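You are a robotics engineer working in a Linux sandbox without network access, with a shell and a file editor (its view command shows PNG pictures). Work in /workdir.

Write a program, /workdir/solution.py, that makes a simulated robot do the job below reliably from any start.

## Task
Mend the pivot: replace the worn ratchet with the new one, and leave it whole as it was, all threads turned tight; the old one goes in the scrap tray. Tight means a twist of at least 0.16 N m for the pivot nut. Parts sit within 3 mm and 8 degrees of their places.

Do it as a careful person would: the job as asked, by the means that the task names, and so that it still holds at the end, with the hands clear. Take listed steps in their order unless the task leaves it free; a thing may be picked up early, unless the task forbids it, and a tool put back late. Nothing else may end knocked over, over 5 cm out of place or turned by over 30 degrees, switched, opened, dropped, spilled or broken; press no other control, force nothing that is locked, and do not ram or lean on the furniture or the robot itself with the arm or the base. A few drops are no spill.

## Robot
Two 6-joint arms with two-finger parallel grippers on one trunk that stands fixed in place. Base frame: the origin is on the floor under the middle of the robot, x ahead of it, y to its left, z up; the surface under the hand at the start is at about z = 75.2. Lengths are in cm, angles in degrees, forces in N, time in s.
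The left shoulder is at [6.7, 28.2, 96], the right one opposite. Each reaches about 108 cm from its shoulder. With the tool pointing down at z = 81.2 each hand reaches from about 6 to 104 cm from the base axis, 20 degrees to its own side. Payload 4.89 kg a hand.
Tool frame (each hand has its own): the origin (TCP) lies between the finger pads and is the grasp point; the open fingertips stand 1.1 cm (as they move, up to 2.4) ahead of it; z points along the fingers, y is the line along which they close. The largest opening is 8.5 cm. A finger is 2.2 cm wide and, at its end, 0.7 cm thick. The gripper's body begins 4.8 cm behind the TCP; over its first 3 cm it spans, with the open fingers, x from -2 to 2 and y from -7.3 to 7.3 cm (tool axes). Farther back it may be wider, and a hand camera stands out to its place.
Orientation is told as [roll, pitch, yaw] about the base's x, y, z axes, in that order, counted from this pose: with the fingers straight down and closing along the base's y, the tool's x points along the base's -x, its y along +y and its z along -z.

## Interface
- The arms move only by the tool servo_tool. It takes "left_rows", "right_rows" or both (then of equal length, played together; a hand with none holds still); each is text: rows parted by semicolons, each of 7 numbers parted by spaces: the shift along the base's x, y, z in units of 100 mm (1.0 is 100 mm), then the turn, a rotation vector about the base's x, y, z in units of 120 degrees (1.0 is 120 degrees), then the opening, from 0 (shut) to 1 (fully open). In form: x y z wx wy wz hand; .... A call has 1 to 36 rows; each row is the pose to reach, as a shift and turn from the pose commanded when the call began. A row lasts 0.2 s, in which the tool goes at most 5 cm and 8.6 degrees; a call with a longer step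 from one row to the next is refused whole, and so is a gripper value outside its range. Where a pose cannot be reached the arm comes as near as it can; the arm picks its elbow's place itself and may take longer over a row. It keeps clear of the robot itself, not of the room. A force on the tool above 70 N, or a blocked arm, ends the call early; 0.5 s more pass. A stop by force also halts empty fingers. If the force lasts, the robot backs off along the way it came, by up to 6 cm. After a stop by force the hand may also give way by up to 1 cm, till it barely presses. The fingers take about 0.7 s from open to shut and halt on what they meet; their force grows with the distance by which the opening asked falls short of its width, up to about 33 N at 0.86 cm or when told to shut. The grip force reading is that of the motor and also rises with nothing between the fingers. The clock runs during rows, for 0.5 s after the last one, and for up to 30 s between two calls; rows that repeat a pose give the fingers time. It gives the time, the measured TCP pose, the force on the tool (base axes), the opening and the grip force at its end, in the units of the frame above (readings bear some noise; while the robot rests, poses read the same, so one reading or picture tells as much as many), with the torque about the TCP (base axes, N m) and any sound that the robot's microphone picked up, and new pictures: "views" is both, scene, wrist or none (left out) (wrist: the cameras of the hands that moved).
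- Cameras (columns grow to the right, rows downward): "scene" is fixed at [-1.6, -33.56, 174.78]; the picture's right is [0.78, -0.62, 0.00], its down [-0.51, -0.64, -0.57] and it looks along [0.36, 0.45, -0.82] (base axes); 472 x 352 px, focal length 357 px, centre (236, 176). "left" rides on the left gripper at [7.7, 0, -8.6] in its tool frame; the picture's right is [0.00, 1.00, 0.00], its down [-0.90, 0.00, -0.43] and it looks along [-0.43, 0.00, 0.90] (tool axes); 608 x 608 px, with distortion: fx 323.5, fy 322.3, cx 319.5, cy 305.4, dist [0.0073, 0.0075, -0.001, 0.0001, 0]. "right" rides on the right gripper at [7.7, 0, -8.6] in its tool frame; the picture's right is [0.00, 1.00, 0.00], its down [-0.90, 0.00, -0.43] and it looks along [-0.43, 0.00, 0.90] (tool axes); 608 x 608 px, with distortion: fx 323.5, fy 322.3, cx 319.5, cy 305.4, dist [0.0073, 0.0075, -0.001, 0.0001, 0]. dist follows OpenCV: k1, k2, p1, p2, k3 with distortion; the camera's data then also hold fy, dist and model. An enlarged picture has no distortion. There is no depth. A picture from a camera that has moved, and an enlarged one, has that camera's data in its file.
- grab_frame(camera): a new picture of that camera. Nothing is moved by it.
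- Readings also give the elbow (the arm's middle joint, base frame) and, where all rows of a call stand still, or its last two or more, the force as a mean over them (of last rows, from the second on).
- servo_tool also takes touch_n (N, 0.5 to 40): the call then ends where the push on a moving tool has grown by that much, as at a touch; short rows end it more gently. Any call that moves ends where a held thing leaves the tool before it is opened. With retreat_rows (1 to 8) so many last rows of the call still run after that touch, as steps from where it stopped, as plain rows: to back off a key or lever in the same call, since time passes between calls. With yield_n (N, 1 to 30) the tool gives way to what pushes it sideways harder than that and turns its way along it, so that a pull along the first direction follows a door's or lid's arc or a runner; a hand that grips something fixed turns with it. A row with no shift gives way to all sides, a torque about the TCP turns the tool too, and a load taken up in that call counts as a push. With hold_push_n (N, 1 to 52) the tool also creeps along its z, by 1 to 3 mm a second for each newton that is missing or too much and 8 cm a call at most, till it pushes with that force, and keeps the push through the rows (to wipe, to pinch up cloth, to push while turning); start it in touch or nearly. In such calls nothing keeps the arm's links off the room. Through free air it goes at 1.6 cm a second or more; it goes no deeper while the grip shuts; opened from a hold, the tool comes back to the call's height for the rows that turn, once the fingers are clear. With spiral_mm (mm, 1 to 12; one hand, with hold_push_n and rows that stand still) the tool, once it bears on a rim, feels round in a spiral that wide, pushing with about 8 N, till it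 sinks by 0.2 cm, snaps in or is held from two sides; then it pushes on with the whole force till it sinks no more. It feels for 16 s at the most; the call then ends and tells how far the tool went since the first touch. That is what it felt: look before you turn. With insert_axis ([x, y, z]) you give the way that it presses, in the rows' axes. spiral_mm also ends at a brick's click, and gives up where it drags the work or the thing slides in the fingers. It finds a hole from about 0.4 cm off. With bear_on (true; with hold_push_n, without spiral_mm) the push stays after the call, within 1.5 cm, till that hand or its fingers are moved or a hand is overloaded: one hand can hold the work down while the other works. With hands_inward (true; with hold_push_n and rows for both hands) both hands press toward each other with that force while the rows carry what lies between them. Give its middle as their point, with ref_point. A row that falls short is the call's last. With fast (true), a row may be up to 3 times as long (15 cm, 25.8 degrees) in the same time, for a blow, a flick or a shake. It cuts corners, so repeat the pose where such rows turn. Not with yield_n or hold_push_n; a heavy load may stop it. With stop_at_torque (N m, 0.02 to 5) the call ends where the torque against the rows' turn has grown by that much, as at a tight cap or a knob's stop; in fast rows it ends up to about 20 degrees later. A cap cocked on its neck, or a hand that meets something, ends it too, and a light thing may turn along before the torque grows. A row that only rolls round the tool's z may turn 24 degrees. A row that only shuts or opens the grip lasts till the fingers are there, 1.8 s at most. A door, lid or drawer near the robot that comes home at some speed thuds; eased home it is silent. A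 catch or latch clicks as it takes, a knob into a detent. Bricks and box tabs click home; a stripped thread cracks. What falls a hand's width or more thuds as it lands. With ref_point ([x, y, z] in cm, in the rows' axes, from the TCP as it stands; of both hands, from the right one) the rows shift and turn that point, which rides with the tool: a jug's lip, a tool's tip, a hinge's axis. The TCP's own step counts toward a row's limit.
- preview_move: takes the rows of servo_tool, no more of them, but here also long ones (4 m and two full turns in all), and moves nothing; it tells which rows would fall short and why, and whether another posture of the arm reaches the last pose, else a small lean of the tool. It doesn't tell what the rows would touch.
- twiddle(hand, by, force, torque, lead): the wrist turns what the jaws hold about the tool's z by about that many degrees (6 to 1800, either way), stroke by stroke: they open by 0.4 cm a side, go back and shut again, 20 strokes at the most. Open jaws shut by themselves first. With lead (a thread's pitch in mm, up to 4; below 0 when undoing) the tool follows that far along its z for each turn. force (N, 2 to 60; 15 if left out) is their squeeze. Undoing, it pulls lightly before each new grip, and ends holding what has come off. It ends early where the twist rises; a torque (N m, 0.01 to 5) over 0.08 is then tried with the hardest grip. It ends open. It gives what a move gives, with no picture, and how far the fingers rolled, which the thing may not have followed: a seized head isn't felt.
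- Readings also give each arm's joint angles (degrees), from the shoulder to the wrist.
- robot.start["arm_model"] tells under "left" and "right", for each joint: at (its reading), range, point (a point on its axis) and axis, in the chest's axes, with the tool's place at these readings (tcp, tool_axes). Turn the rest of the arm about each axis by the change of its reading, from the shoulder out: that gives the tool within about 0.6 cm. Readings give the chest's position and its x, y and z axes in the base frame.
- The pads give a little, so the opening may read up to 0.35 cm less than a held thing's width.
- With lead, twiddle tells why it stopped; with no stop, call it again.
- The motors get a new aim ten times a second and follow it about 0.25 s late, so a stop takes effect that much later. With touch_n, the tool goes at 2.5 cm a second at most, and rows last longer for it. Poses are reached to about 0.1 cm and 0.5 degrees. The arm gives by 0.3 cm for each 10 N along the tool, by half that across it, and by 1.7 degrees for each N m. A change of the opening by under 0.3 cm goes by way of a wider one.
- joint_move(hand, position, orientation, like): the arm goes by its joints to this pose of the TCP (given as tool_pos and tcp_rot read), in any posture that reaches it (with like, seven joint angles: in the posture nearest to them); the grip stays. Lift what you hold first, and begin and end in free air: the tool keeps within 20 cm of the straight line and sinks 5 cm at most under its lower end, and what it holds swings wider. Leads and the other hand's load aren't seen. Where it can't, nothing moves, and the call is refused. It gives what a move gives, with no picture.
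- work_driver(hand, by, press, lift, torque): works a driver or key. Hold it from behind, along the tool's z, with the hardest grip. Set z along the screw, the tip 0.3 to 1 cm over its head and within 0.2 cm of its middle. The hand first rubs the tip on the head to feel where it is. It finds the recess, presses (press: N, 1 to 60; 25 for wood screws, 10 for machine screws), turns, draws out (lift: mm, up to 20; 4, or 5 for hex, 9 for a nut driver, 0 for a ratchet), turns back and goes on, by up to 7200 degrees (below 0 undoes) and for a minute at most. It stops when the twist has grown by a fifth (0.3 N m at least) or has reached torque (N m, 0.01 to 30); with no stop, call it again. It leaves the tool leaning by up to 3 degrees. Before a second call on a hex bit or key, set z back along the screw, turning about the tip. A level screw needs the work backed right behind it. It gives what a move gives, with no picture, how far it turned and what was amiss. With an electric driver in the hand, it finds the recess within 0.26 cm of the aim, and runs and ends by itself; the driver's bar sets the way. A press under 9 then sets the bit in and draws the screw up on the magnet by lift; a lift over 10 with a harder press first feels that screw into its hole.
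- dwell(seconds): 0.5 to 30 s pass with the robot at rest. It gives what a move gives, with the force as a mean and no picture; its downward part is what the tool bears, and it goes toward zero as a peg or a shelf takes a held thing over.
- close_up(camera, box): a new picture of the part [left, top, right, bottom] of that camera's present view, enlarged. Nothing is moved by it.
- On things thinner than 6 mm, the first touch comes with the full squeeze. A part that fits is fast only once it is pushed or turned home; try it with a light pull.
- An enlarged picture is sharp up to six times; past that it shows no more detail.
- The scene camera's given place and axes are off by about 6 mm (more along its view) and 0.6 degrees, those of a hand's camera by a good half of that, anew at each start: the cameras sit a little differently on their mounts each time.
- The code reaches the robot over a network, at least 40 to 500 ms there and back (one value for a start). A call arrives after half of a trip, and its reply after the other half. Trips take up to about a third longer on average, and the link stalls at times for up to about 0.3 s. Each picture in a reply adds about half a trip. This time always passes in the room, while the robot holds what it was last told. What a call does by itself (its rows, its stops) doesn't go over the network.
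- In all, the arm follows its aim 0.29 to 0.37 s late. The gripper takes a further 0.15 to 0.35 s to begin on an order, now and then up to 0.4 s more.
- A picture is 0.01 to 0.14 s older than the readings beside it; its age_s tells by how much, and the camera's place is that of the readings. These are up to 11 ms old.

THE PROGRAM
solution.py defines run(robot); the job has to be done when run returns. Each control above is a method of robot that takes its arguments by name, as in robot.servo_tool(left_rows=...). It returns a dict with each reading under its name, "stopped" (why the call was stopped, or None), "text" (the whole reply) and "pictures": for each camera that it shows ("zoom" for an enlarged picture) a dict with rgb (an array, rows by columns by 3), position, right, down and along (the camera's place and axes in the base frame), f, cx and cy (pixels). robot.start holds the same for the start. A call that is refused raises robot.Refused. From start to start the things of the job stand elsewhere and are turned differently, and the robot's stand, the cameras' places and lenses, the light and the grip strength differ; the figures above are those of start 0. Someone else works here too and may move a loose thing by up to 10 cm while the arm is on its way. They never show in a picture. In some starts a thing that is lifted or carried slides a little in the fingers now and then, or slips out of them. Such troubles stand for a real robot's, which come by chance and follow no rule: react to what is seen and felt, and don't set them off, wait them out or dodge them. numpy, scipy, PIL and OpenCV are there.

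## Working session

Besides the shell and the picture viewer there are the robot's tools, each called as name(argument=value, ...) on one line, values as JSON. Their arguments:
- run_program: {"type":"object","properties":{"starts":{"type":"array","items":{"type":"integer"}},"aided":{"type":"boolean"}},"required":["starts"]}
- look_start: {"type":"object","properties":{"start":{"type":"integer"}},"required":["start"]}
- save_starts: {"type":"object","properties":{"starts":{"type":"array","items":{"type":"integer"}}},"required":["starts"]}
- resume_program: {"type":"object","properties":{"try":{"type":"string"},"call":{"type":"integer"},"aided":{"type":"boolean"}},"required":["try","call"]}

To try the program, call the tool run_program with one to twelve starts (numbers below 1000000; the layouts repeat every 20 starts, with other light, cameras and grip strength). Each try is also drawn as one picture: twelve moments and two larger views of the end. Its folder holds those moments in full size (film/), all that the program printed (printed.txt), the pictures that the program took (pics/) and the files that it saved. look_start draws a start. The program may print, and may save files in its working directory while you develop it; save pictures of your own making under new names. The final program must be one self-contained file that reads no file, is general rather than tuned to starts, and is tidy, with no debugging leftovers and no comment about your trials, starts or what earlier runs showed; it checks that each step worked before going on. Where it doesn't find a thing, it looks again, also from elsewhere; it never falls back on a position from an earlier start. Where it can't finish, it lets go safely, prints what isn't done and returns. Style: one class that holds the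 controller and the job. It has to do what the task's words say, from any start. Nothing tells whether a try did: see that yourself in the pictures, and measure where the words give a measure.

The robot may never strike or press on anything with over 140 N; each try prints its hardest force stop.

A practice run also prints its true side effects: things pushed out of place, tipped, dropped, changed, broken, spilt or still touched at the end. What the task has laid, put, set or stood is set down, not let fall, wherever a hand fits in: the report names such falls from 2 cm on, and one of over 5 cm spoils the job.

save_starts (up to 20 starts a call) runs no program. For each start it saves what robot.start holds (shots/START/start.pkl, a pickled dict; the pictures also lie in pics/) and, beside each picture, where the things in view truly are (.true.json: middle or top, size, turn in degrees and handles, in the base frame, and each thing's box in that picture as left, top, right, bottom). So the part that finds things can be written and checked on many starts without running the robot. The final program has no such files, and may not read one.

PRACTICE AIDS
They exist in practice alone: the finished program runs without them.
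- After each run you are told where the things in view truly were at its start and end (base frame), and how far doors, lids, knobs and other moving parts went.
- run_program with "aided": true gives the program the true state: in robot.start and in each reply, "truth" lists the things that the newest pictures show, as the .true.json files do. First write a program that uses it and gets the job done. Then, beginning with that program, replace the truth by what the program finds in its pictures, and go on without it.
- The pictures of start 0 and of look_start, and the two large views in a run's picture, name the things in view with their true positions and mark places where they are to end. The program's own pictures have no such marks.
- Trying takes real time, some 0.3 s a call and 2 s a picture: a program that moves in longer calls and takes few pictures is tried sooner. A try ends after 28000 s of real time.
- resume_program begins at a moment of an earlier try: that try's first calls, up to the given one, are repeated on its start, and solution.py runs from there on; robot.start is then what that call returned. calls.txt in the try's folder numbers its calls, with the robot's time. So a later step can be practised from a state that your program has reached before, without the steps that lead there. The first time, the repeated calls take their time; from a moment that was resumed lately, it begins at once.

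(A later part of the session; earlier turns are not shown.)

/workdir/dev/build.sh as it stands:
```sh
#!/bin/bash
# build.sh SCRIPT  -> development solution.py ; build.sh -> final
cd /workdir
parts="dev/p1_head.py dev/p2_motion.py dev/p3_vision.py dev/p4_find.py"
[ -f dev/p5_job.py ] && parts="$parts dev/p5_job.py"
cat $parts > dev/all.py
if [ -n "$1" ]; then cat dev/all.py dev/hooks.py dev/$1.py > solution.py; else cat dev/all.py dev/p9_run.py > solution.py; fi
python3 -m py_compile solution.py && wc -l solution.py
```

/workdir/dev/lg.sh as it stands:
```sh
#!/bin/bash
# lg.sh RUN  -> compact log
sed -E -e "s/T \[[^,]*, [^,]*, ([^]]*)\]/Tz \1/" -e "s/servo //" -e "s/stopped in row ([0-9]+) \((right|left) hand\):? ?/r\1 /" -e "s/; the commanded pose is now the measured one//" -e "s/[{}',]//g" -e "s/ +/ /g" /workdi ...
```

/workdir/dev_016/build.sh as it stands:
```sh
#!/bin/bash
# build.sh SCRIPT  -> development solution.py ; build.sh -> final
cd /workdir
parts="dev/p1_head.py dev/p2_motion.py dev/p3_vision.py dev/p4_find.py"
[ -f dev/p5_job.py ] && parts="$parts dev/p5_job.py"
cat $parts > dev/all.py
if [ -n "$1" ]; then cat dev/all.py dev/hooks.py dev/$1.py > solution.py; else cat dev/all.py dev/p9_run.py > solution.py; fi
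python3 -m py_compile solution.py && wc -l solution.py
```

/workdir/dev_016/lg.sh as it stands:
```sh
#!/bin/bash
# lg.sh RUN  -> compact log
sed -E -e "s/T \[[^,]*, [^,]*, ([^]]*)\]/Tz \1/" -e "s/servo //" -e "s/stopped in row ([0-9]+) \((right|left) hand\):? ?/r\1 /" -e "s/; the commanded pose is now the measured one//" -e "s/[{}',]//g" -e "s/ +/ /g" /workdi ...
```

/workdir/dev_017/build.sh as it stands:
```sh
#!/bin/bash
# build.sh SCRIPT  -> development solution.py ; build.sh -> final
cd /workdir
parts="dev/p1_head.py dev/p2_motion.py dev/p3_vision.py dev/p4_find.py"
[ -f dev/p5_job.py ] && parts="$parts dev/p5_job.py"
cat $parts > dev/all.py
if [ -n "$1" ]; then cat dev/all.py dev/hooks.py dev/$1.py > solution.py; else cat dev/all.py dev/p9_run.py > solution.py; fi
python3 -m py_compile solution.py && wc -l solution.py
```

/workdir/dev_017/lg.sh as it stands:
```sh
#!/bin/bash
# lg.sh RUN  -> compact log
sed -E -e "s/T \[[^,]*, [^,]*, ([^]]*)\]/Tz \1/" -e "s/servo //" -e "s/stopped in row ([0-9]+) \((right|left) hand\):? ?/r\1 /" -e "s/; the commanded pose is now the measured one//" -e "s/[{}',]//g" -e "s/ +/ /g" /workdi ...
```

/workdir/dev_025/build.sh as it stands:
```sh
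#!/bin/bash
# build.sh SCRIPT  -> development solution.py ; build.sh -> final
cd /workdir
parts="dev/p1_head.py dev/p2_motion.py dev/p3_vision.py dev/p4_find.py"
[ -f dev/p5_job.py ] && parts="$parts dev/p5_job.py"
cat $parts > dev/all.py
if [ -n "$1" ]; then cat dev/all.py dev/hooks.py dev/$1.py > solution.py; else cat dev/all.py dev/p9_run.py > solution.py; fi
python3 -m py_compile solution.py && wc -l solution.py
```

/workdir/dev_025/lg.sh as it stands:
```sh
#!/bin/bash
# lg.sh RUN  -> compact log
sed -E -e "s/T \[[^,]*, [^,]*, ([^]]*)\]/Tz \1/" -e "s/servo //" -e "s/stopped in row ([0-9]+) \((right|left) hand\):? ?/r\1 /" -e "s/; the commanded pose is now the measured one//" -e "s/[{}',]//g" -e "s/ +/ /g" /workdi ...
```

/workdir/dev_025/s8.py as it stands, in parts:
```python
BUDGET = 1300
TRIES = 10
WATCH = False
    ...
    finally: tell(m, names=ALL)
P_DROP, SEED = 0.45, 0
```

View /workdir/v/a.png

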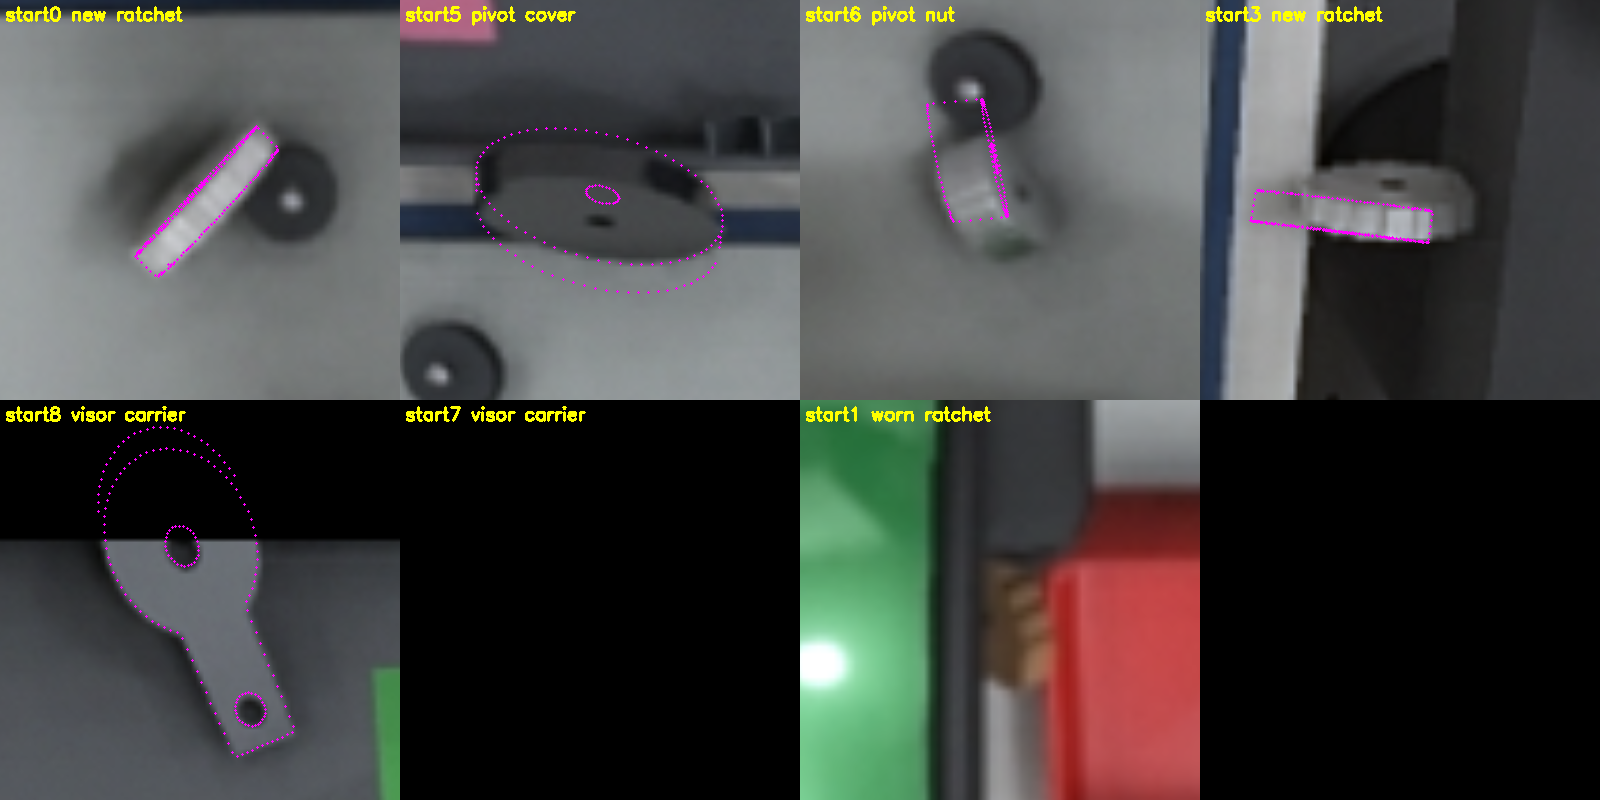

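run_program(starts=[23], aided=true)

```text
start 23: the program ran to its end; ended at 740 s after 352 calls; force stops 0; side effects: none; picture: runs/028_start23/film.png
truly, at the start (base frame, cm): new ratchet middle [26.0, -19.0, 76.9], turned -90.0 degrees; visor carrier middle [42.9, 0.6, 104.7], turned -90.0 degrees; pivot cover middle [42.9, -0.6, 105.4], turned -90.0 degrees; pawl middle [42.9, -3.6, 103.6], turned -90.0 degrees; pivot nut middle [42.9, -0.5, 106.3], turned -90.0 degrees; worn ratchet middle [42.9, -0.6, 103.4], turned -90.0 degrees; scrap tray top [27.1, 14.8, 76.2], turned -90.0 degrees; green helmet middle [43.2, -0.8, 91.9], turned -90.0 degrees
truly, at the end (base frame, cm): new ratchet middle [42.9, -0.7, 103.4], turned -2.0 degrees; visor carrier middle [43.0, 0.5, 104.7], turned -91.0 degrees; pivot cover middle [43.0, -0.8, 105.4], turned -92.0 degrees; pawl middle [42.9, -3.8, 103.6], turned -91.0 degrees; pivot nut middle [43.0, -0.7, 106.3], turned 84.0 degrees; worn ratchet middle [26.9, 14.6, 76.5], turned 180.0 degrees; scrap tray top [27.1, 14.8, 76.2], turned -90.0 degrees; green helmet middle [43.2, -0.8, 91.9], turned -91.0 degrees; green cloth middle [30.8, 33.4, 76.9]; divider middle [41.5, -44.7, 78.8], turned 0.0 degrees; pink cloth middle [46.1, 31.2, 76.4]
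real 1203.990641593933 clock 739.8 calls 352
```

```bash
cd /workdir; grep -nE "Trying|guesses|RECOG|changes|plan |parking|fitted|felt|twist|==|TRUTH" runs/028_start23/log.txt | cut -c1-220
```

```text
1:===== step 0: find the pivot
23:   felt -0.065
33:== state023 real 53s stack ['worn ratchet', 'damper ring', 'visor carrier', 'pivot cover', 'pivot nut'] held {'right': None, 'left': None} pivot [ 42.821  -0.633 103.028] hd 91.0 tilt [0.6 1. ]
52:   felt 0.618
62:== state041 real 98s stack ['worn ratchet', 'damper ring', 'visor carrier', 'pivot cover', 'pivot nut'] held {'right': None, 'left': None} pivot [ 42.839  -0.527 103.055] hd 91.0 tilt [0.7 0.6]
75:== state063 real 143s stack ['worn ratchet', 'damper ring', 'visor carrier', 'pivot cover', 'pivot nut'] held {'right': None, 'left': None} pivot [ 42.839  -0.527 103.055] hd 91.0 tilt [0.7 0.6]
76:===== step 1: find the new ratchet
78:   guesses v66 ref None new ratchet at [-16.9 -18.2 -26.8] 5 cpu 2.4 ('truth', array([-16.8, -18.5, -26.2]), 0)
86:   RECOGNISED new ratchet [ 26.  -18.8  76.6] lean 2 ('truth', [26.0, -19.0, 76.9], 0)
87:   plan new ratchet [-16.866 -18.299 -26.797] right 0.9688264129208619 0.0
88:== state069 real 159s stack ['worn ratchet', 'damper ring', 'visor carrier', 'pivot cover', 'pivot nut'] held {'right': None, 'left': None} pivot [ 42.839  -0.527 103.055] hd 91.0 tilt [0.7 0.6]
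89:===== step 2: take off the pivot nut
126:   parking pivot nut [ 13.644 -47.528 -27.251] 90.0
134:== state113 real 399s stack ['worn ratchet', 'damper ring', 'visor carrier', 'pivot cover'] held {'right': None, 'left': None} pivot [ 42.82   -0.589 103.055] hd 91.0 tilt [0.7 0.6]
135:===== step 3: take off the pivot cover
144:   parking pivot cover [ -0.081 -51.923 -27.25 ] 90.0
152:== state129 real 447s stack ['worn ratchet', 'damper ring', 'visor carrier'] held {'right': None, 'left': None} pivot [ 42.871  -0.56  103.055] hd 91.0 tilt [0.7 0.6]
153:===== step 4: take off the visor carrier
162:   parking visor carrier [ 10.062 -55.513 -27.25 ] 90.0
170:== state145 real 493s stack ['worn ratchet', 'damper ring'] held {'right': None, 'left': None} pivot [ 42.854  -0.587 103.055] hd 91.0 tilt [0.7 0.6]
171:===== step 5: take off the damper ring
180:   parking damper ring [ -6.446 -58.536 -27.25 ] 90.0
188:== state161 real 540s stack ['worn ratchet'] held {'right': None, 'left': None} pivot [ 42.881  -0.555 103.054] hd 91.0 tilt [0.7 0.6]
189:===== step 6: put the worn ratchet in the scrap tray
208:== state181 real 591s stack [] held {'right': None, 'left': None} pivot [ 42.87   -0.504 103.054] hd 91.0 tilt [0.7 0.6]
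209:===== step 7: put on the new ratchet
227:   fitted new ratchet seat 0.0 [-0.018 -0.004  0.144]
232:== state202 real 650s stack ['new ratchet'] held {'right': None, 'left': None} pivot [ 42.781  -0.486 103.055] hd 90.2 tilt [0.7 0.6]
233:===== step 8: put on the damper ring
250:   fitted damper ring seat 0.7 [-0.005 -0.031  0.701]
255:== state222 real 699s stack ['new ratchet', 'damper ring'] held {'right': None, 'left': None} pivot [ 42.878  -0.546 103.055] hd 90.3 tilt [0.7 0.6]
256:===== step 9: put on the visor carrier
273:   fitted visor carrier seat 1.3 [ 0.034 -0.031  1.27 ]
278:== state242 real 748s stack ['new ratchet', 'damper ring', 'visor carrier'] held {'right': None, 'left': None} pivot [ 42.874  -0.502 103.055] hd 90.3 tilt [0.7 0.6]
279:===== step 10: put on the pivot cover
289:Trying again: the pivot cover is not where it was.
292:   changes v55 v254 [[-6.0, -57.0], [13.0, -48.0], [1.0, -44.0], [-5.0, -41.0], [2.0, -24.0], [9.0, -41.0], [-19.0, -30.0]]
293:   guesses v255 ref 55 pivot cover at [ -6.2 -56.6 -26.8] 5 cpu 0.9 ('truth', array([ -6.2, -56.5, -27.8]), 0)
301:   RECOGNISED pivot cover [ 36.7 -56.9  75.4] lean 2 ('truth', [36.7, -57.0, 75.3], 0)
302:   plan pivot cover [ -6.156 -56.383 -27.997] right 90.29360223721369 0.0
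319:   fitted pivot cover seat 2.0 [-0.033 -0.002  2.007]
324:== state278 real 834s stack ['new ratchet', 'damper ring', 'visor carrier', 'pivot cover'] held {'right': None, 'left': None} pivot [ 42.87   -0.55  103.055] hd 90.3 tilt [0.7 0.6]
325:===== step 11: put on the nut and turn it tight
345:   fitted pivot nut seat 2.7 [-0.052  0.041  3.334]
384:   twist 0.083 height 2.738
388:   twist 0.173 height 2.738
392:   twist 0.244 height 2.738
396:   twist 0.327 height 2.738
403:   felt -0.011
404:== state350 real 1199s stack ['new ratchet', 'damper ring', 'visor carrier', 'pivot cover', 'pivot nut'] held {'right': None, 'left': None} pivot [ 42.899  -0.758 103.057] hd 90.3 tilt [0.7 0.6]
406:   TRUTH [('green helmet', [43.2, -0.8, 91.9], -91.0, 1), ('pivot nut', [43.0, -0.7, 106.3], 84.0, 1), ('pivot cover', [43.0, -0.8, 105.4], -92.0, 1), ('visor carrier', [43.0, 0.5, 104.7], -91.0, 1), ('new ratchet', 
```

View /workdir/runs/028_start23/film.png

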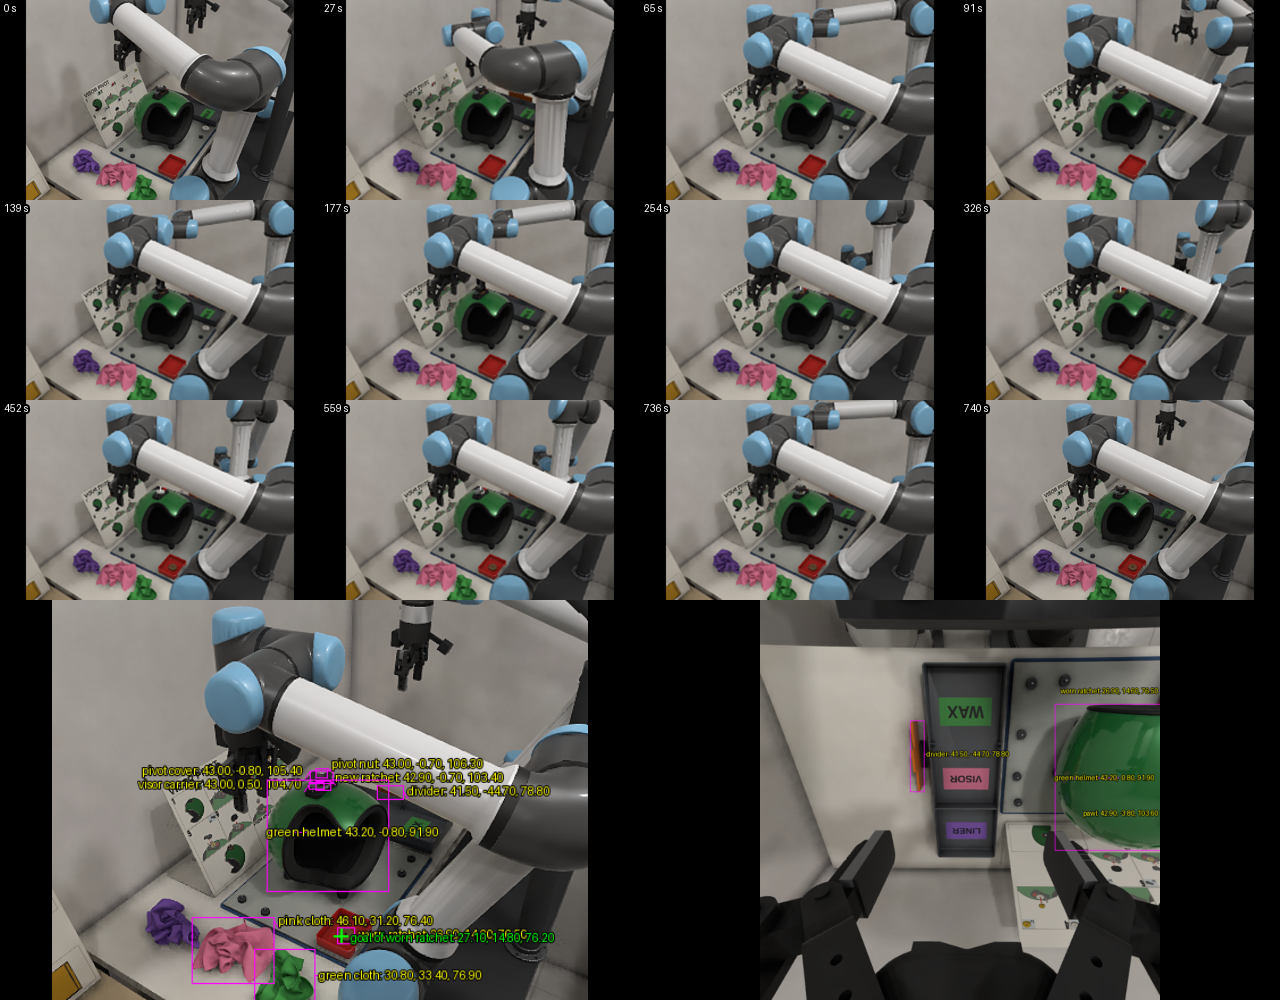

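```bash
cd /workdir; rm -rf dev_028; cp -r dev dev_028; sed -i 's/^BUDGET = 1300/BUDGET = 1400/; s/^TRIES = 10/TRIES = 12/; s/^P_DROP, SEED = 0.45, 0/P_DROP, SEED = 0.45, 1/' dev/s8.py; dev/build.sh s8; df -h /workdir | tail -1; du -sh runs
```

```text
1676 solution.py
/dev/vda        252G  8.0G   74G  10% /
6.6G	runs
```

run_program(starts=[0,1,2,3,4,5,6,7,8,9,10,11], aided=true)

```text
start 0: the program ran to its end; ended at 1180 s after 446 calls; force stops 0; side effects: none; picture: runs/029_start0/film.png
truly, at the start (base frame, cm): new ratchet middle [26.0, -14.0, 76.9], turned -90.0 degrees; visor carrier middle [42.9, 5.6, 104.7], turned -90.0 degrees; pivot cover middle [42.9, 4.4, 105.4], turned -90.0 degrees; pawl middle [42.9, 1.4, 103.6], turned -90.0 degrees; pivot nut middle [42.9, 4.5, 106.3], turned -90.0 degrees; worn ratchet middle [42.9, 4.4, 103.4], turned -90.0 degrees; scrap tray top [27.1, 19.8, 76.2], turned -90.0 degrees; green helmet middle [43.2, 4.2, 91.9], turned -90.0 degrees
truly, at the end (base frame, cm): new ratchet middle [42.8, 4.4, 103.4], turned 3.0 degrees; damper ring middle [42.8, 4.3, 104.0], turned -85.0 degrees; visor carrier middle [28.7, -42.2, 75.3], turned -48.0 degrees; pivot cover middle [59.4, -44.3, 75.3], turned -88.0 degrees; pawl middle [43.0, 1.3, 103.5], turned -87.0 degrees; pivot nut middle [51.4, -33.1, 75.9], turned 142.0 degrees; worn ratchet middle [27.0, 19.7, 76.5], turned -90.0 degrees; scrap tray top [27.1, 19.8, 76.2], turned -90.0 degrees; divider middle [41.3, -39.4, 78.8], turned -1.0 degrees; divider stand middle [41.4, -39.6, 76.0], turned -91.0 degrees; cloth caddy middle [47.0, -28.2, 77.0], turned -90.0 degrees; green helmet middle [43.2, 4.2, 91.8], turned -87.0 degrees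; green cloth middle [30.8, 38.4, 76.9]; pink cloth middle [46.1, 36.2, 76.4]
truly, parts that move: yellow mailer right inner wall turns from 90 (shut) to 0 (open) degrees: -0 at the start, -0 to -0 on the way, -0 at the end
EXC RuntimeError('the right hand cannot go that way')
real 1913.7458651065826 clock 1179.4 calls 446

start 1: the program ran to its end; ended at 2644 s after 1214 calls; force stops 0; side effects: none; picture: runs/029_start1/film.png
truly, at the start (base frame, cm): new ratchet middle [31.0, -19.0, 76.9], turned -90.0 degrees; visor carrier middle [47.9, 0.6, 104.7], turned -90.0 degrees; pivot cover middle [47.9, -0.6, 105.4], turned -90.0 degrees; pawl middle [47.9, -3.6, 103.6], turned -90.0 degrees; pivot nut middle [47.9, -0.5, 106.3], turned -90.0 degrees; worn ratchet middle [47.9, -0.6, 103.4], turned -90.0 degrees; scrap tray top [32.1, 14.8, 76.2], turned -90.0 degrees; green helmet middle [48.2, -0.8, 91.9], turned -90.0 degrees
truly, at the end (base frame, cm): new ratchet middle [47.9, -0.6, 103.4], turned -4.0 degrees; visor carrier middle [47.8, -52.7, 75.3], turned -90.0 degrees; pivot cover middle [48.0, -19.7, 76.1], turned -89.0 degrees; pawl middle [47.9, -3.6, 103.6], turned -90.0 degrees; pivot nut middle [61.3, -48.1, 75.5], turned 112.0 degrees; worn ratchet middle [31.9, 14.8, 76.5], turned 165.0 degrees; scrap tray top [32.1, 14.8, 76.2], turned -90.0 degrees; divider middle [46.5, -44.7, 78.8], turned 0.0 degrees; divider stand middle [46.5, -44.7, 76.0], turned -90.0 degrees; green cloth middle [35.8, 33.4, 76.9]; cloth caddy middle [52.0, -33.2, 77.0], turned -90.0 degrees
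EXC RuntimeError('the damper ring is nowhere to be seen')
real 3737.271475791931 clock 2642.7 calls 1214

start 2: the program ran to its end; ended at 2756 s after 1400 calls; force stops 0; side effects: caddy was pushed out of place; picture: runs/029_start2/film.png
truly, at the start (base frame, cm): new ratchet middle [31.0, -29.0, 76.9], turned -90.0 degrees; visor carrier middle [47.9, -9.4, 104.7], turned -90.0 degrees; pivot cover middle [47.9, -10.6, 105.4], turned -90.0 degrees; pawl middle [47.9, -13.6, 103.6], turned -90.0 degrees; pivot nut middle [47.9, -10.5, 106.3], turned -90.0 degrees; worn ratchet middle [47.9, -10.6, 103.4], turned -90.0 degrees; scrap tray top [32.1, 4.8, 76.2], turned -90.0 degrees; green helmet middle [48.2, -10.8, 91.9], turned -90.0 degrees
truly, at the end (base frame, cm): damper ring middle [53.1, -20.0, 77.0], turned 85.0 degrees; visor carrier middle [49.0, -37.8, 75.3], turned -176.0 degrees; pivot cover middle [51.8, -62.3, 75.3], turned -88.0 degrees; pivot nut middle [60.2, -58.2, 75.5], turned -21.0 degrees; worn ratchet middle [31.8, 4.7, 76.5], turned -179.0 degrees; scrap tray top [32.1, 4.8, 76.2], turned -90.0 degrees; divider middle [46.5, -54.7, 78.8], turned 0.0 degrees; divider stand middle [46.5, -54.7, 76.0], turned -90.0 degrees; green helmet middle [48.2, -10.8, 91.8], turned -89.0 degrees; green cloth middle [35.8, 23.4, 76.9]
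BUDGET EXHAUSTED
real 4937.229072809219 clock 2754.2 calls 1402

start 3: the program ran to its end; ended at 505 s after 250 calls; force stops 0; side effects: none; picture: runs/029_start3/film.png
truly, at the start (base frame, cm): new ratchet middle [26.0, -19.0, 76.9], turned -90.0 degrees; visor carrier middle [42.9, 0.6, 104.7], turned -90.0 degrees; pivot cover middle [42.9, -0.6, 105.4], turned -90.0 degrees; pawl middle [42.9, -3.6, 103.6], turned -90.0 degrees; pivot nut middle [42.9, -0.5, 106.3], turned -90.0 degrees; worn ratchet middle [42.9, -0.6, 103.4], turned -90.0 degrees; scrap tray top [27.1, 14.8, 76.2], turned -90.0 degrees; green helmet middle [43.2, -0.8, 91.9], turned -90.0 degrees
truly, at the end (base frame, cm): new ratchet middle [26.0, -19.0, 76.9], turned -90.0 degrees; damper ring middle [42.9, -0.5, 104.1], turned -90.0 degrees; visor carrier middle [42.9, 0.7, 104.7], turned -90.0 degrees; pivot cover middle [43.0, -0.5, 105.4], turned -90.0 degrees; pawl middle [42.9, -3.6, 103.6], turned -90.0 degrees; pivot nut middle [60.1, -6.1, 76.2], turned 120.0 degrees; worn ratchet middle [42.9, -0.5, 103.4], turned -90.0 degrees; scrap tray top [27.1, 14.8, 76.2], turned -90.0 degrees; green helmet middle [43.2, -0.8, 91.9], turned -90.0 degrees; cloth caddy middle [47.0, -33.2, 77.0], turned -90.0 degrees; pivot leaflet middle [69.5, -1.0, 89.0], turned -90.0 degrees; divider middle [41.5, -44.7, 78.8], turned 0.0 degrees; divider stand middle [41.5, -44.7, 76.0], turned -90.0 degrees; cradle board middle [40.0, -1.0, 77.6], turned -90.0 degrees; green cloth middle [30.8, 33.4, 76.9]; pink cloth middle [46.1, 31.2, 76.4]
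EXC RuntimeError('no hand has room to take the pivot nut')
real 894.1448736190796 clock 502.1 calls 250

start 4: the program ran to its end; ended at 1114 s after 473 calls; force stops 0; side effects: none; picture: runs/029_start4/film.png
truly, at the start (base frame, cm): new ratchet middle [31.0, -14.0, 76.9], turned -90.0 degrees; visor carrier middle [47.9, 5.6, 104.7], turned -90.0 degrees; pivot cover middle [47.9, 4.4, 105.4], turned -90.0 degrees; pawl middle [47.9, 1.4, 103.6], turned -90.0 degrees; pivot nut middle [47.9, 4.5, 106.3], turned -90.0 degrees; worn ratchet middle [47.9, 4.4, 103.4], turned -90.0 degrees; scrap tray top [32.1, 19.8, 76.2], turned -90.0 degrees; green helmet middle [48.2, 4.2, 91.9], turned -90.0 degrees
truly, at the end (base frame, cm): new ratchet middle [47.9, 4.4, 103.4], turned -45.0 degrees; visor carrier middle [48.0, 5.6, 104.7], turned -90.0 degrees; pivot cover middle [48.0, 4.4, 105.4], turned -27.0 degrees; pawl middle [47.9, 1.4, 103.6], turned -90.0 degrees; pivot nut middle [47.9, 4.4, 106.3], turned 130.0 degrees; worn ratchet middle [32.0, 19.7, 76.5], turned -166.0 degrees; scrap tray top [32.1, 19.8, 76.2], turned -90.0 degrees; green cloth middle [35.8, 38.4, 76.9]; divider middle [46.5, -39.7, 78.8], turned 0.0 degrees; green helmet middle [48.2, 4.2, 91.9], turned -90.0 degrees
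real 1844.1958827972412 clock 1113.5 calls 473

start 5: the program ran to its end; ended at 1731 s after 1211 calls; force stops 0; side effects: none; picture: runs/029_start5/film.png
truly, at the start (base frame, cm): new ratchet middle [31.0, -19.0, 76.9], turned -90.0 degrees; visor carrier middle [47.9, 0.6, 104.7], turned -90.0 degrees; pivot cover middle [47.9, -0.6, 105.4], turned -90.0 degrees; pawl middle [47.9, -3.6, 103.6], turned -90.0 degrees; pivot nut middle [47.9, -0.5, 106.3], turned -90.0 degrees; worn ratchet middle [47.9, -0.6, 103.4], turned -90.0 degrees; scrap tray top [32.1, 14.8, 76.2], turned -90.0 degrees; green helmet middle [48.2, -0.8, 91.9], turned -90.0 degrees
truly, at the end (base frame, cm): new ratchet middle [48.2, -1.4, 103.3], turned 19.0 degrees; damper ring middle [43.9, -50.0, 76.0], turned -119.0 degrees; visor carrier middle [54.3, -53.5, 75.3], turned -94.0 degrees; pivot cover middle [43.4, -49.4, 75.3], turned 85.0 degrees; pawl middle [48.2, -4.4, 103.3], turned -89.0 degrees; pivot nut middle [61.3, -48.5, 75.5], turned 112.0 degrees; worn ratchet middle [32.0, 14.8, 76.5], turned 168.0 degrees; scrap tray top [32.1, 14.8, 76.2], turned -90.0 degrees; green cloth middle [35.8, 33.4, 76.9]; pink cloth middle [51.1, 31.2, 76.4]; scrap tray middle [32.1, 14.8, 77.2], turned -90.0 degrees; green helmet middle [48.1, -0.7, 91.8], turned -89.0 degrees; purple cloth middle [66.6, 33.4, 77.1]; wax tin middle [50.5, 55.0, 75.8], turned -90.0 degrees; divider middle [46.5, -44.7, 78.8], turned 0.0 degrees
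EXC RuntimeError('the damper ring is nowhere to be seen')
real 3391.5016498565674 clock 1730.2 calls 1211

start 6: the program ran to its end; ended at 948 s after 422 calls; force stops 0; side effects: none; picture: runs/029_start6/film.png
truly, at the start (base frame, cm): new ratchet middle [31.0, -29.0, 76.9], turned -90.0 degrees; visor carrier middle [47.9, -9.4, 104.7], turned -90.0 degrees; pivot cover middle [47.9, -10.6, 105.4], turned -90.0 degrees; pawl middle [47.9, -13.6, 103.6], turned -90.0 degrees; pivot nut middle [47.9, -10.5, 106.3], turned -90.0 degrees; worn ratchet middle [47.9, -10.6, 103.4], turned -90.0 degrees; scrap tray top [32.1, 4.8, 76.2], turned -90.0 degrees; green helmet middle [48.2, -10.8, 91.9], turned -90.0 degrees
truly, at the end (base frame, cm): new ratchet middle [48.0, -10.7, 103.4], turned -1.0 degrees; damper ring middle [47.9, -10.7, 104.0], turned -96.0 degrees; visor carrier middle [48.0, -9.4, 104.7], turned -91.0 degrees; pivot cover middle [48.0, -10.6, 105.4], turned -91.0 degrees; pawl middle [47.9, -13.7, 103.6], turned -90.0 degrees; pivot nut middle [48.0, -10.6, 106.3], turned -50.0 degrees; worn ratchet middle [31.7, 4.9, 76.5], turned -179.0 degrees; scrap tray top [32.1, 4.8, 76.2], turned -90.0 degrees; green helmet middle [48.2, -10.8, 91.9], turned -90.0 degrees; green cloth middle [35.8, 23.4, 76.9]
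real 1556.3191418647766 clock 947.4 calls 422

start 7: the program ran to its end; ended at 1554 s after 659 calls; force stops 0; side effects: none; picture: runs/029_start7/film.png
truly, at the start (base frame, cm): new ratchet middle [26.0, -19.0, 76.9], turned -90.0 degrees; visor carrier middle [42.9, 0.6, 104.7], turned -90.0 degrees; pivot cover middle [42.9, -0.6, 105.4], turned -90.0 degrees; pawl middle [42.9, -3.6, 103.6], turned -90.0 degrees; pivot nut middle [42.9, -0.5, 106.3], turned -90.0 degrees; worn ratchet middle [42.9, -0.6, 103.4], turned -90.0 degrees; scrap tray top [27.1, 14.8, 76.2], turned -90.0 degrees; green helmet middle [43.2, -0.8, 91.9], turned -90.0 degrees
truly, at the end (base frame, cm): new ratchet middle [43.1, -0.5, 103.4], turned -101.0 degrees; visor carrier middle [43.1, 0.7, 104.6], turned -88.0 degrees; pivot cover middle [43.1, -0.5, 105.3], turned -89.0 degrees; pawl middle [43.2, -3.5, 103.5], turned -88.0 degrees; pivot nut middle [43.1, -0.4, 106.2], turned -151.0 degrees; worn ratchet middle [26.9, 14.8, 76.5], turned 179.0 degrees; scrap tray top [27.1, 14.8, 76.2], turned -90.0 degrees; green helmet middle [43.2, -0.8, 91.8], turned -88.0 degrees; green cloth middle [30.8, 33.4, 76.9]; divider middle [41.6, -44.7, 78.8], turned 0.0 degrees; pink cloth middle [46.1, 31.2, 76.4]
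real 2509.7651653289795 clock 1553.8 calls 659

start 8: the program ran to its end; ended at 1340 s after 551 calls; force stops 0; side effects: none; picture: runs/029_start8/film.png
truly, at the start (base frame, cm): new ratchet middle [31.0, -14.0, 76.9], turned -90.0 degrees; visor carrier middle [47.9, 5.6, 104.7], turned -90.0 degrees; pivot cover middle [47.9, 4.4, 105.4], turned -90.0 degrees; pawl middle [47.9, 1.4, 103.6], turned -90.0 degrees; pivot nut middle [47.9, 4.5, 106.3], turned -90.0 degrees; worn ratchet middle [47.9, 4.4, 103.4], turned -90.0 degrees; scrap tray top [32.1, 19.8, 76.2], turned -90.0 degrees; green helmet middle [48.2, 4.2, 91.9], turned -90.0 degrees
truly, at the end (base frame, cm): new ratchet middle [48.0, 4.0, 103.4], turned -75.0 degrees; visor carrier middle [48.1, 5.2, 104.7], turned -91.0 degrees; pivot cover middle [48.2, 4.0, 105.4], turned -90.0 degrees; pawl middle [48.0, 1.0, 103.4], turned -91.0 degrees; pivot nut middle [48.2, 4.0, 106.3], turned 52.0 degrees; worn ratchet middle [31.9, 19.7, 76.5], turned -179.0 degrees; scrap tray top [32.1, 19.8, 76.2], turned -90.0 degrees; green cloth middle [35.8, 38.4, 76.9]; divider middle [46.5, -39.7, 78.8], turned 0.0 degrees; green helmet middle [48.2, 4.2, 91.8], turned -91.0 degrees
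real 2239.264540195465 clock 1339.8 calls 551

start 9: the program ran to its end; ended at 1030 s after 440 calls; force stops 0; side effects: none; picture: runs/029_start9/film.png
truly, at the start (base frame, cm): new ratchet middle [31.0, -19.0, 76.9], turned -90.0 degrees; visor carrier middle [47.9, 0.6, 104.7], turned -90.0 degrees; pivot cover middle [47.9, -0.6, 105.4], turned -90.0 degrees; pawl middle [47.9, -3.6, 103.6], turned -90.0 degrees; pivot nut middle [47.9, -0.5, 106.3], turned -90.0 degrees; worn ratchet middle [47.9, -0.6, 103.4], turned -90.0 degrees; scrap tray top [32.1, 14.8, 76.2], turned -90.0 degrees; green helmet middle [48.2, -0.8, 91.9], turned -90.0 degrees
truly, at the end (base frame, cm): new ratchet middle [47.9, -0.6, 103.4], turned 16.0 degrees; visor carrier middle [48.0, 0.6, 104.7], turned -90.0 degrees; pivot cover middle [48.0, -0.6, 105.4], turned 155.0 degrees; pawl middle [48.0, -3.6, 103.6], turned -90.0 degrees; pivot nut middle [48.0, -0.6, 106.3], turned 87.0 degrees; worn ratchet middle [31.9, 14.7, 76.5], turned -178.0 degrees; scrap tray top [32.1, 14.8, 76.2], turned -90.0 degrees; green cloth middle [35.8, 33.4, 76.9]; green helmet middle [48.2, -0.8, 91.9], turned -90.0 degrees; divider middle [46.5, -44.7, 78.8], turned 0.0 degrees
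real 1723.3509035110474 clock 1029.4 calls 440

start 10: the program ran to its end; ended at 1587 s after 985 calls; force stops 0; side effects: none; picture: runs/029_start10/film.png
truly, at the start (base frame, cm): new ratchet middle [31.0, -14.0, 76.9], turned -90.0 degrees; visor carrier middle [47.9, 5.6, 104.7], turned -90.0 degrees; pivot cover middle [47.9, 4.4, 105.4], turned -90.0 degrees; pawl middle [47.9, 1.4, 103.6], turned -90.0 degrees; pivot nut middle [47.9, 4.5, 106.3], turned -90.0 degrees; worn ratchet middle [47.9, 4.4, 103.4], turned -90.0 degrees; scrap tray top [32.1, 19.8, 76.2], turned -90.0 degrees; green helmet middle [48.2, 4.2, 91.9], turned -90.0 degrees
truly, at the end (base frame, cm): new ratchet middle [31.0, -14.0, 76.9], turned -90.0 degrees; damper ring middle [46.0, -48.0, 76.0], turned -91.0 degrees; visor carrier middle [54.7, -47.8, 75.3], turned -89.0 degrees; pivot cover middle [43.9, -47.5, 75.3], turned -89.0 degrees; pawl middle [47.9, 1.4, 103.6], turned -90.0 degrees; pivot nut middle [61.4, -43.1, 75.5], turned 112.0 degrees; worn ratchet middle [47.9, 4.4, 103.4], turned -90.0 degrees; scrap tray top [32.1, 19.8, 76.2], turned -90.0 degrees; green cloth middle [35.8, 38.4, 76.9]; pink cloth middle [51.1, 36.2, 76.4]; scrap tray middle [32.1, 19.8, 77.2], turned -90.0 degrees; purple cloth middle [66.6, 38.4, 77.1]; wax tin middle [50.5, 60.0, 75.8], turned -90.0 degrees; green helmet middle [48.2, 4.2, 91.9], turned -90.0 degrees; divider middle [46.5, -39.7, 78.8], turned 0.0 degrees
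EXC RuntimeError('the damper ring is nowhere to be seen')
real 2882.788548231125 clock 1585.6 calls 985

start 11: the program ran to its end; ended at 927 s after 435 calls; force stops 0; side effects: none; picture: runs/029_start11/film.png
truly, at the start (base frame, cm): new ratchet middle [31.0, -19.0, 76.9], turned -90.0 degrees; visor carrier middle [47.9, 0.6, 104.7], turned -90.0 degrees; pivot cover middle [47.9, -0.6, 105.4], turned -90.0 degrees; pawl middle [47.9, -3.6, 103.6], turned -90.0 degrees; pivot nut middle [47.9, -0.5, 106.3], turned -90.0 degrees; worn ratchet middle [47.9, -0.6, 103.4], turned -90.0 degrees; scrap tray top [32.1, 14.8, 76.2], turned -90.0 degrees; green helmet middle [48.2, -0.8, 91.9], turned -90.0 degrees
truly, at the end (base frame, cm): new ratchet middle [47.8, -1.4, 103.4], turned -3.0 degrees; visor carrier middle [47.9, -0.2, 104.8], turned -97.0 degrees; pivot cover middle [47.8, -1.6, 105.4], turned 81.0 degrees; pawl middle [47.6, -4.4, 103.4], turned -94.0 degrees; pivot nut middle [47.8, -1.5, 106.3], turned 128.0 degrees; worn ratchet middle [32.0, 14.8, 76.5], turned -171.0 degrees; scrap tray top [32.1, 14.8, 76.2], turned -90.0 degrees; green cloth middle [35.8, 33.4, 76.9]; green helmet middle [48.3, -0.9, 91.9], turned -94.0 degrees; divider middle [46.5, -44.7, 78.8], turned 0.0 degrees
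real 1596.2392373085022 clock 927.1 calls 435
```

```bash
cd /workdir; python3 dev/drops.py 029 | cut -c1-330
```

```text
029_start0
  #105 pivot nut from [ 13. -40. -16.] -> ([8.6, -37.4, 0.9], 'tilt', 0) 
  #137 visor carrier from [ -3. -31. -17.] -> ([-3.1, -23.0, 3.3], 'tilt', 53) 
  #199 worn ratchet from [-8.  8.  4.] -> ([8.4, 24.0, 0.5], 'tilt', 179)  | hand does not reach its goal.+++ | hand met something on its way down
  #367 visor carrier from [-12. -58.   9.] -> ([-14.1, -46.5, 0.3], 'tilt', 180)  | hand cannot go that way.++++
  ! hand cannot go that way
029_start1
  #122 pivot cover from [  0. -20.  -6.] -> ([0.0, -19.1, 1.1], 'tilt', 0) 
  #193 new ratchet from [-6. -7.  5.] -> ([-0.1, -0.3, 28.4], 'tilt', 179)  | a finger met something beside new 
  #256 damper ring from [ 1. -4.  7.] -> ([1.7, -8.7, 25.3], 'tilt', 33)  | damper ring is nowhere to be seen.+++++++++
  ! damper ring is nowhere to be seen
029_start2
  #102 pivot nut from [  7. -24. -16.] -> ([12.3, -47.6, 0.5], 'tilt', 0)  | a finger met something beside pivo+
  #184 visor carrier from [ -2. -21.  -4.] -> ([0.9, -27.4, 0.3], 'tilt', 0) 
  #407 damper ring from [-1. -7.  5.] -> ([5.1, -9.6, 2.0], 'tilt', 90)  | damper ring is nowhere to be seen.+++++++++
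029_start3
  #107 pivot nut from [ 2. -7.  7.] -> ([17.2, -5.6, 1.2], 'tilt', 90)  | no hand has room to take pivot nut++++++++++
029_start4
  #106 pivot nut from [  7. -23. -16.] -> ([6.1, -21.1, 1.3], 'tilt', 0) 
  #213 damper ring from [  2. -22. -16.] -> ([4.9, -28.9, 0.7], 'tilt', 180) 
  #274 pivot cover from [  6. -19. -11.] -> ([7.2, -20.0, 2.1], 'tilt', 23)  | a finger met something beside pivo | pivot nut is not where it was. | a finger met something beside pivo+
029_start5
  #126 pivot cover from [ -4. -51. -17.] -> ([-4.4, -48.9, 0.3], 'tilt', 180) 
  #158 damper ring from [ -3. -42. -17.] -> ([-4.2, -48.9, 1.0], 'tilt', 0) 
  #198 new ratchet from [-5. -5.  7.] -> ([0.1, -0.2, 28.3], 'tilt', 4)  | damper ring does not touch stud.
  #302 damper ring from [ -3. -54. -17.] -> ([-4.2, -48.7, 1.0], 'tilt', 0)  | damper ring is nowhere to be seen.++++++++
  ! damper ring is nowhere to be seen
029_start6
  #278 pivot nut from [ 3. -9.  4.] -> ([2.2, -15.8, 1.3], 'tilt', 180) 
  #329 pivot nut from [ 10. -37. -17.] -> ([9.0, -53.6, 0.5], 'tilt', 0) 
029_start7
  #106 pivot nut from [  5. -18.  -6.] -> ([10.8, -15.3, 1.3], 'tilt', 0) 
  #138 visor carrier from [ -4. -27. -17.] -> ([-3.1, -23.2, 3.2], 'tilt', 51) 
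  #222 new ratchet from [-11. -12.   1.] -> ([-12.9, -12.3, 1.1], 'tilt', 0)  | hand cannot go that way.
  #277 new ratchet from [  2. -16.   0.] -> ([1.6, -17.8, 1.5], 'tilt', 12) 
  #341 damper ring from [ 0. -7.  5.] -> ([-3.2, -20.5, 2.0], 'tilt', 90) 
  #384 damper ring from [  1. -17.  -3.] -> ([0.4, -18.6, 1.1], 'tilt', 180)  | a finger met something beside damp
  #445 damper ring from [  1. -42. -16.] -> ([-3.3, -46.3, 1.2], 'tilt', 90) 
  #516 visor carrier from [-10. -49. -17.] -> ([-10.2, -49.0, 0.3], 'tilt', 0) 
029_start8
  #140 visor carrier from [  2. -12.   5.] -> ([10.2, -13.1, 2.1], 'tilt', 90) 
  #217 damper ring from [ -0. -21. -15.] -> ([1.5, -20.5, 1.1], 'tilt', 0) 
  #257 new ratchet from [-11. -12.   1.] -> ([-13.6, -11.5, 1.1], 'tilt', 0)  | hand cannot go that way. | (hand): held thing left tool; comm | a finger met something beside damp+
  #466 pivot nut from [ 13. -48. -17.] -> ([13.3, -48.3, 0.5], 'tilt', 0) 
029_start9
  #105 pivot nut from [  8. -23. -16.] -> ([6.8, -20.6, 1.3], 'tilt', 0) 
  #153 damper ring from [  3. -52. -17.] -> ([4.3, -50.5, 0.3], 'tilt', 180) 
  #232 visor carrier from [ -3. -22. -12.] -> ([-2.9, -21.2, 1.1], 'tilt', 0) 
  #275 pivot cover from [  6. -19.  -7.] -> ([3.4, -13.8, 1.1], 'tilt', 180)  | pivot nut is not where it was.
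029_start10
  #154 damper ring from [ -2. -55. -17.] -> ([-1.9, -52.4, 1.0], 'tilt', 0)  | damper ring is nowhere to be seen.+++++++++
  ! damper ring is nowhere to be seen
029_start11
  #107 pivot nut from [ 10. -35. -16.] -> ([8.8, -31.2, 0.9], 'tilt', 0) 
  #155 damper ring from [  5. -51. -17.] -> ([5.2, -50.0, 0.3], 'tilt', 0) 
  #282 pivot cover from [ 2. -8.  6.] -> ([15.4, -29.8, 0.7], 'tilt', 180) 
  #329 pivot nut from [  6. -20.  -9.] -> ([6.1, -20.9, 1.3], 'tilt', 0)  | a finger met something beside pivo
```

```bash
cd /workdir; dev/lg.sh 029_start0 170 | awk '/^#19[89] /,/^#250 /' | grep -v "^ *see" | cut -c1-170 | head -70
```

```text
#198 t=479 l [42.89 4.7 110.12] [1.0 1.0 89.3] F [0.2 0.5 0.2] Tz -0.02 o 4.02 g 32.8 touch_n: 8.0 
#199 t=482 l [33.42 13.92 106.0] [0.3 0.3 34.7] F [-0.8 -0.1 1.1] Tz -0.02 o 6.56 g 0.1 heard: thud
DROP worn ratchet from [-8. 8. 4.]
Trying again: let go of the worn ratchet on purpose.
#200 t=484 l [33.41 13.95 111.81] [0.2 0.3 34.7] F [0.1 -0.4 0.0] Tz 0.02 o 6.56 g 0.1 
#201 t=486 l [35.83 32.57 120.0] [-0.2 0.1 0.2] F [-1.1 1.1 0.5] Tz -0.02 o 6.56 g 0.1 
#202 t=489 r [42.78 6.09 111.43] [0.0 0.0 89.3] F [-0.2 -0.3 0.1] Tz -0.02 o 7.09 g 0.0 
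#204 t=493 r [36.19 -31.95 119.8] [0.0 -0.2 -0.1] F [0.2 -0.2 0.3] Tz 0.05 o 7.09 g 0.0 
#205 t=497 l [27.68 23.48 111.98] [0.2 0.0 -90.0] F [0.1 0.6 0.3] Tz 0.02 o 8.51 g 0.0 
 changes v46 v206 [[8.0 24.0] [17.0 -4.0] [-6.0 -13.0] [-0.0 3.0] [-18.0 -13.0]]
 guesses v207 ref 46 worn ratchet at [ 8.1 23.8 -26.7] 5 cpu 0.8 (truth array([ 8.3 24. -27.6]) 179)
#208 t=500 l [38.81 23.37 111.95] [0.1 0.0 -90.0] F [-0.1 0.5 -0.2] Tz 0.0 o 8.51 g 0.0 
#210 t=502 l [27.72 23.43 111.84] [0.3 0.0 -90.0] F [0.2 -0.3 0.2] Tz 0.01 o 8.51 g 0.0 
 RECOGNISED worn ratchet [51.1 28.3 75.3] lean 3 (truth [51.1 28.4 75.5] 179)
 plan worn ratchet [ 8.255 23.91 -28.173] left 89.38563828099655 0.0
#211 t=507 l [28.9 21.47 111.97] [0.2 0.2 -0.1] F [0.6 -0.3 1.3] Tz 0.01 o 8.51 g 0.0 
#213 t=510 l [51.12 28.52 111.97] [0.1 -0.1 89.5] F [-0.5 0.1 -0.4] Tz 0.02 o 5.91 g 0.0 
#214 t=513 l [51.05 28.45 88.19] [0.2 -0.1 89.5] F [0.1 -0.2 0.0] Tz 0.0 o 5.91 g 0.0 
#216 t=517 l [51.06 28.58 81.29] [0.1 -0.1 89.5] F [-0.7 0.2 0.1] Tz -0.07 o 5.01 g 0.0 touch_n: 8.0 
#218 t=519 l [51.12 28.57 79.08] [0.1 -0.1 89.5] F [-0.3 -0.1 0.9] Tz 0.0 o 5.01 g 0.1 touch_n: 8.0 
#219 t=521 l [51.11 28.58 77.44] [0.1 -0.1 89.5] F [0.3 -0.2 0.5] Tz 0.0 o 5.01 g 0.1 touch_n: 4.0 
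#220 t=524 l [51.11 28.56 77.46] [0.0 0.0 89.4] F [-0.5 -0.1 0.1] Tz -0.01 o 4.0 g 32.7 
#221 t=525 l [51.11 28.57 79.28] [0.0 0.0 89.5] F [-0.2 0.4 -0.7] Tz -0.02 o 4.0 g 33.2 touch_n: 8.0 
#222 t=530 l [27.0 19.79 96.58] [-0.4 0.0 -0.4] F [0.4 0.1 -0.5] Tz 0.0 o 4.0 g 32.2 
#223 t=536 l [27.03 19.83 82.81] [-0.3 -0.1 -0.4] F [-0.5 0.4 -0.5] Tz 0.02 o 4.0 g 32.8 touch_n: 8.0 
#224 t=538 l [27.18 19.82 79.92] [-0.3 0.0 -0.4] F [-0.6 0.6 -1.1] Tz -0.02 o 4.0 g 32.5 touch_n: 3.0 
#225 t=541 l [27.12 19.73 78.53] [-0.3 -0.1 -0.4] F [0.4 0.1 0.7] Tz 0.01 o 4.0 g 32.9 touch_n: 3.0 STOP r12 touch 
#226 t=542 l [27.12 19.73 78.53] [-0.3 -0.1 -0.4] F [-0.8 0.4 -0.1] Tz 0.02 o 5.04 g 0.0 
#227 t=544 l [27.16 19.79 82.52] [-0.3 -0.1 -0.4] F [-0.4 -0.4 0.1] Tz -0.03 o 5.04 g 0.0 
#229 t=547 l [27.15 19.84 111.88] [-0.1 0.0 -0.4] F [0.4 0.3 0.1] Tz 0.0 o 5.04 g 0.0 
#230 t=548 l [28.78 21.6 111.89] [-0.2 0.2 0.1] F [1.0 0.2 0.5] Tz 0.05 o 5.04 g 0.1 
== state231 real 973s stack [] held right: None left: None pivot [ 42.841 4.404 103.092] hd 89.4 tilt [1. 0.9]
===== step 7: put on the new ratchet
#232 t=550 l [36.11 32.5 120.01] [0.2 0.1 0.0] F [-0.3 0.2 -1.1] Tz 0.01 o 5.04 g 0.0 
#233 t=554 r [43.08 9.03 112.38] [0.3 -0.2 89.3] F [-0.1 -0.1 -0.6] Tz -0.01 o 8.49 g 0.0 
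#235 t=557 r [26.2 -14.05 111.73] [0.2 -0.3 -0.7] F [-0.7 0.2 0.1] Tz -0.01 o 6.05 g 0.0 
#236 t=567 r [26.09 -13.96 89.96] [0.1 -0.3 -0.6] F [0.7 0.4 -0.3] Tz 0.0 o 6.05 g 0.0 touch_n: 8.0 
#238 t=571 r [25.96 -14.04 83.03] [0.0 0.2 -0.6] F [0.2 -0.4 -0.9] Tz 0.02 o 5.11 g 0.1 touch_n: 8.0 
#240 t=573 r [25.92 -13.97 80.65] [0.0 0.2 -0.6] F [0.6 0.2 0.7] Tz 0.0 o 5.11 g 0.0 touch_n: 8.0 
#241 t=576 r [25.99 -14.04 79.04] [0.0 0.2 -0.6] F [0.9 -0.1 -0.3] Tz -0.04 o 5.11 g 0.0 touch_n: 4.0 
#242 t=578 r [25.98 -14.04 79.04] [0.0 0.2 -0.6] F [-0.4 -0.1 -0.4] Tz -0.03 o 4.0 g 32.5 
#243 t=580 r [26.04 -13.97 80.75] [0.0 0.2 -0.6] F [0.1 1.5 0.2] Tz 0.01 o 4.0 g 33.0 touch_n: 8.0 
#244 t=584 r [42.91 4.46 110.13] [1.1 1.0 92.6] F [1.0 0.6 -0.1] Tz 0.01 o 4.0 g 32.6 
#245 t=585 r [42.9 4.42 110.12] [1.1 1.0 92.6] F [0.7 -0.5 0.2] Tz -0.03 o 4.0 g 32.7 
#247 t=587 r [42.96 4.48 109.55] [0.8 0.6 92.6] F [-0.6 0.1 0.0] Tz -0.01 o 4.0 g 32.3 
#248 t=589 r [42.92 4.4 108.95] [0.8 0.7 92.6] F [0.4 -2.1 0.0] Tz -0.01 o 4.0 g 33.0 touch_n: 3.0 STOP r7 touch 
#249 t=596 r [42.9 4.36 105.5] [0.8 0.6 92.6] F [-0.6 -0.4 0.8] Tz 0.01 o 4.0 g 32.6 touch_n: 5.0 STOP r34 touch 
 fitted new ratchet seat 0.0 [ 0.002 -0.048 0.11 ]
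#250 t=597 r [42.9 4.36 105.51] [0.8 0.7 92.6] F [0.0 0.0 0.2] Tz 0.0 o 5.06 g 0.1 
```

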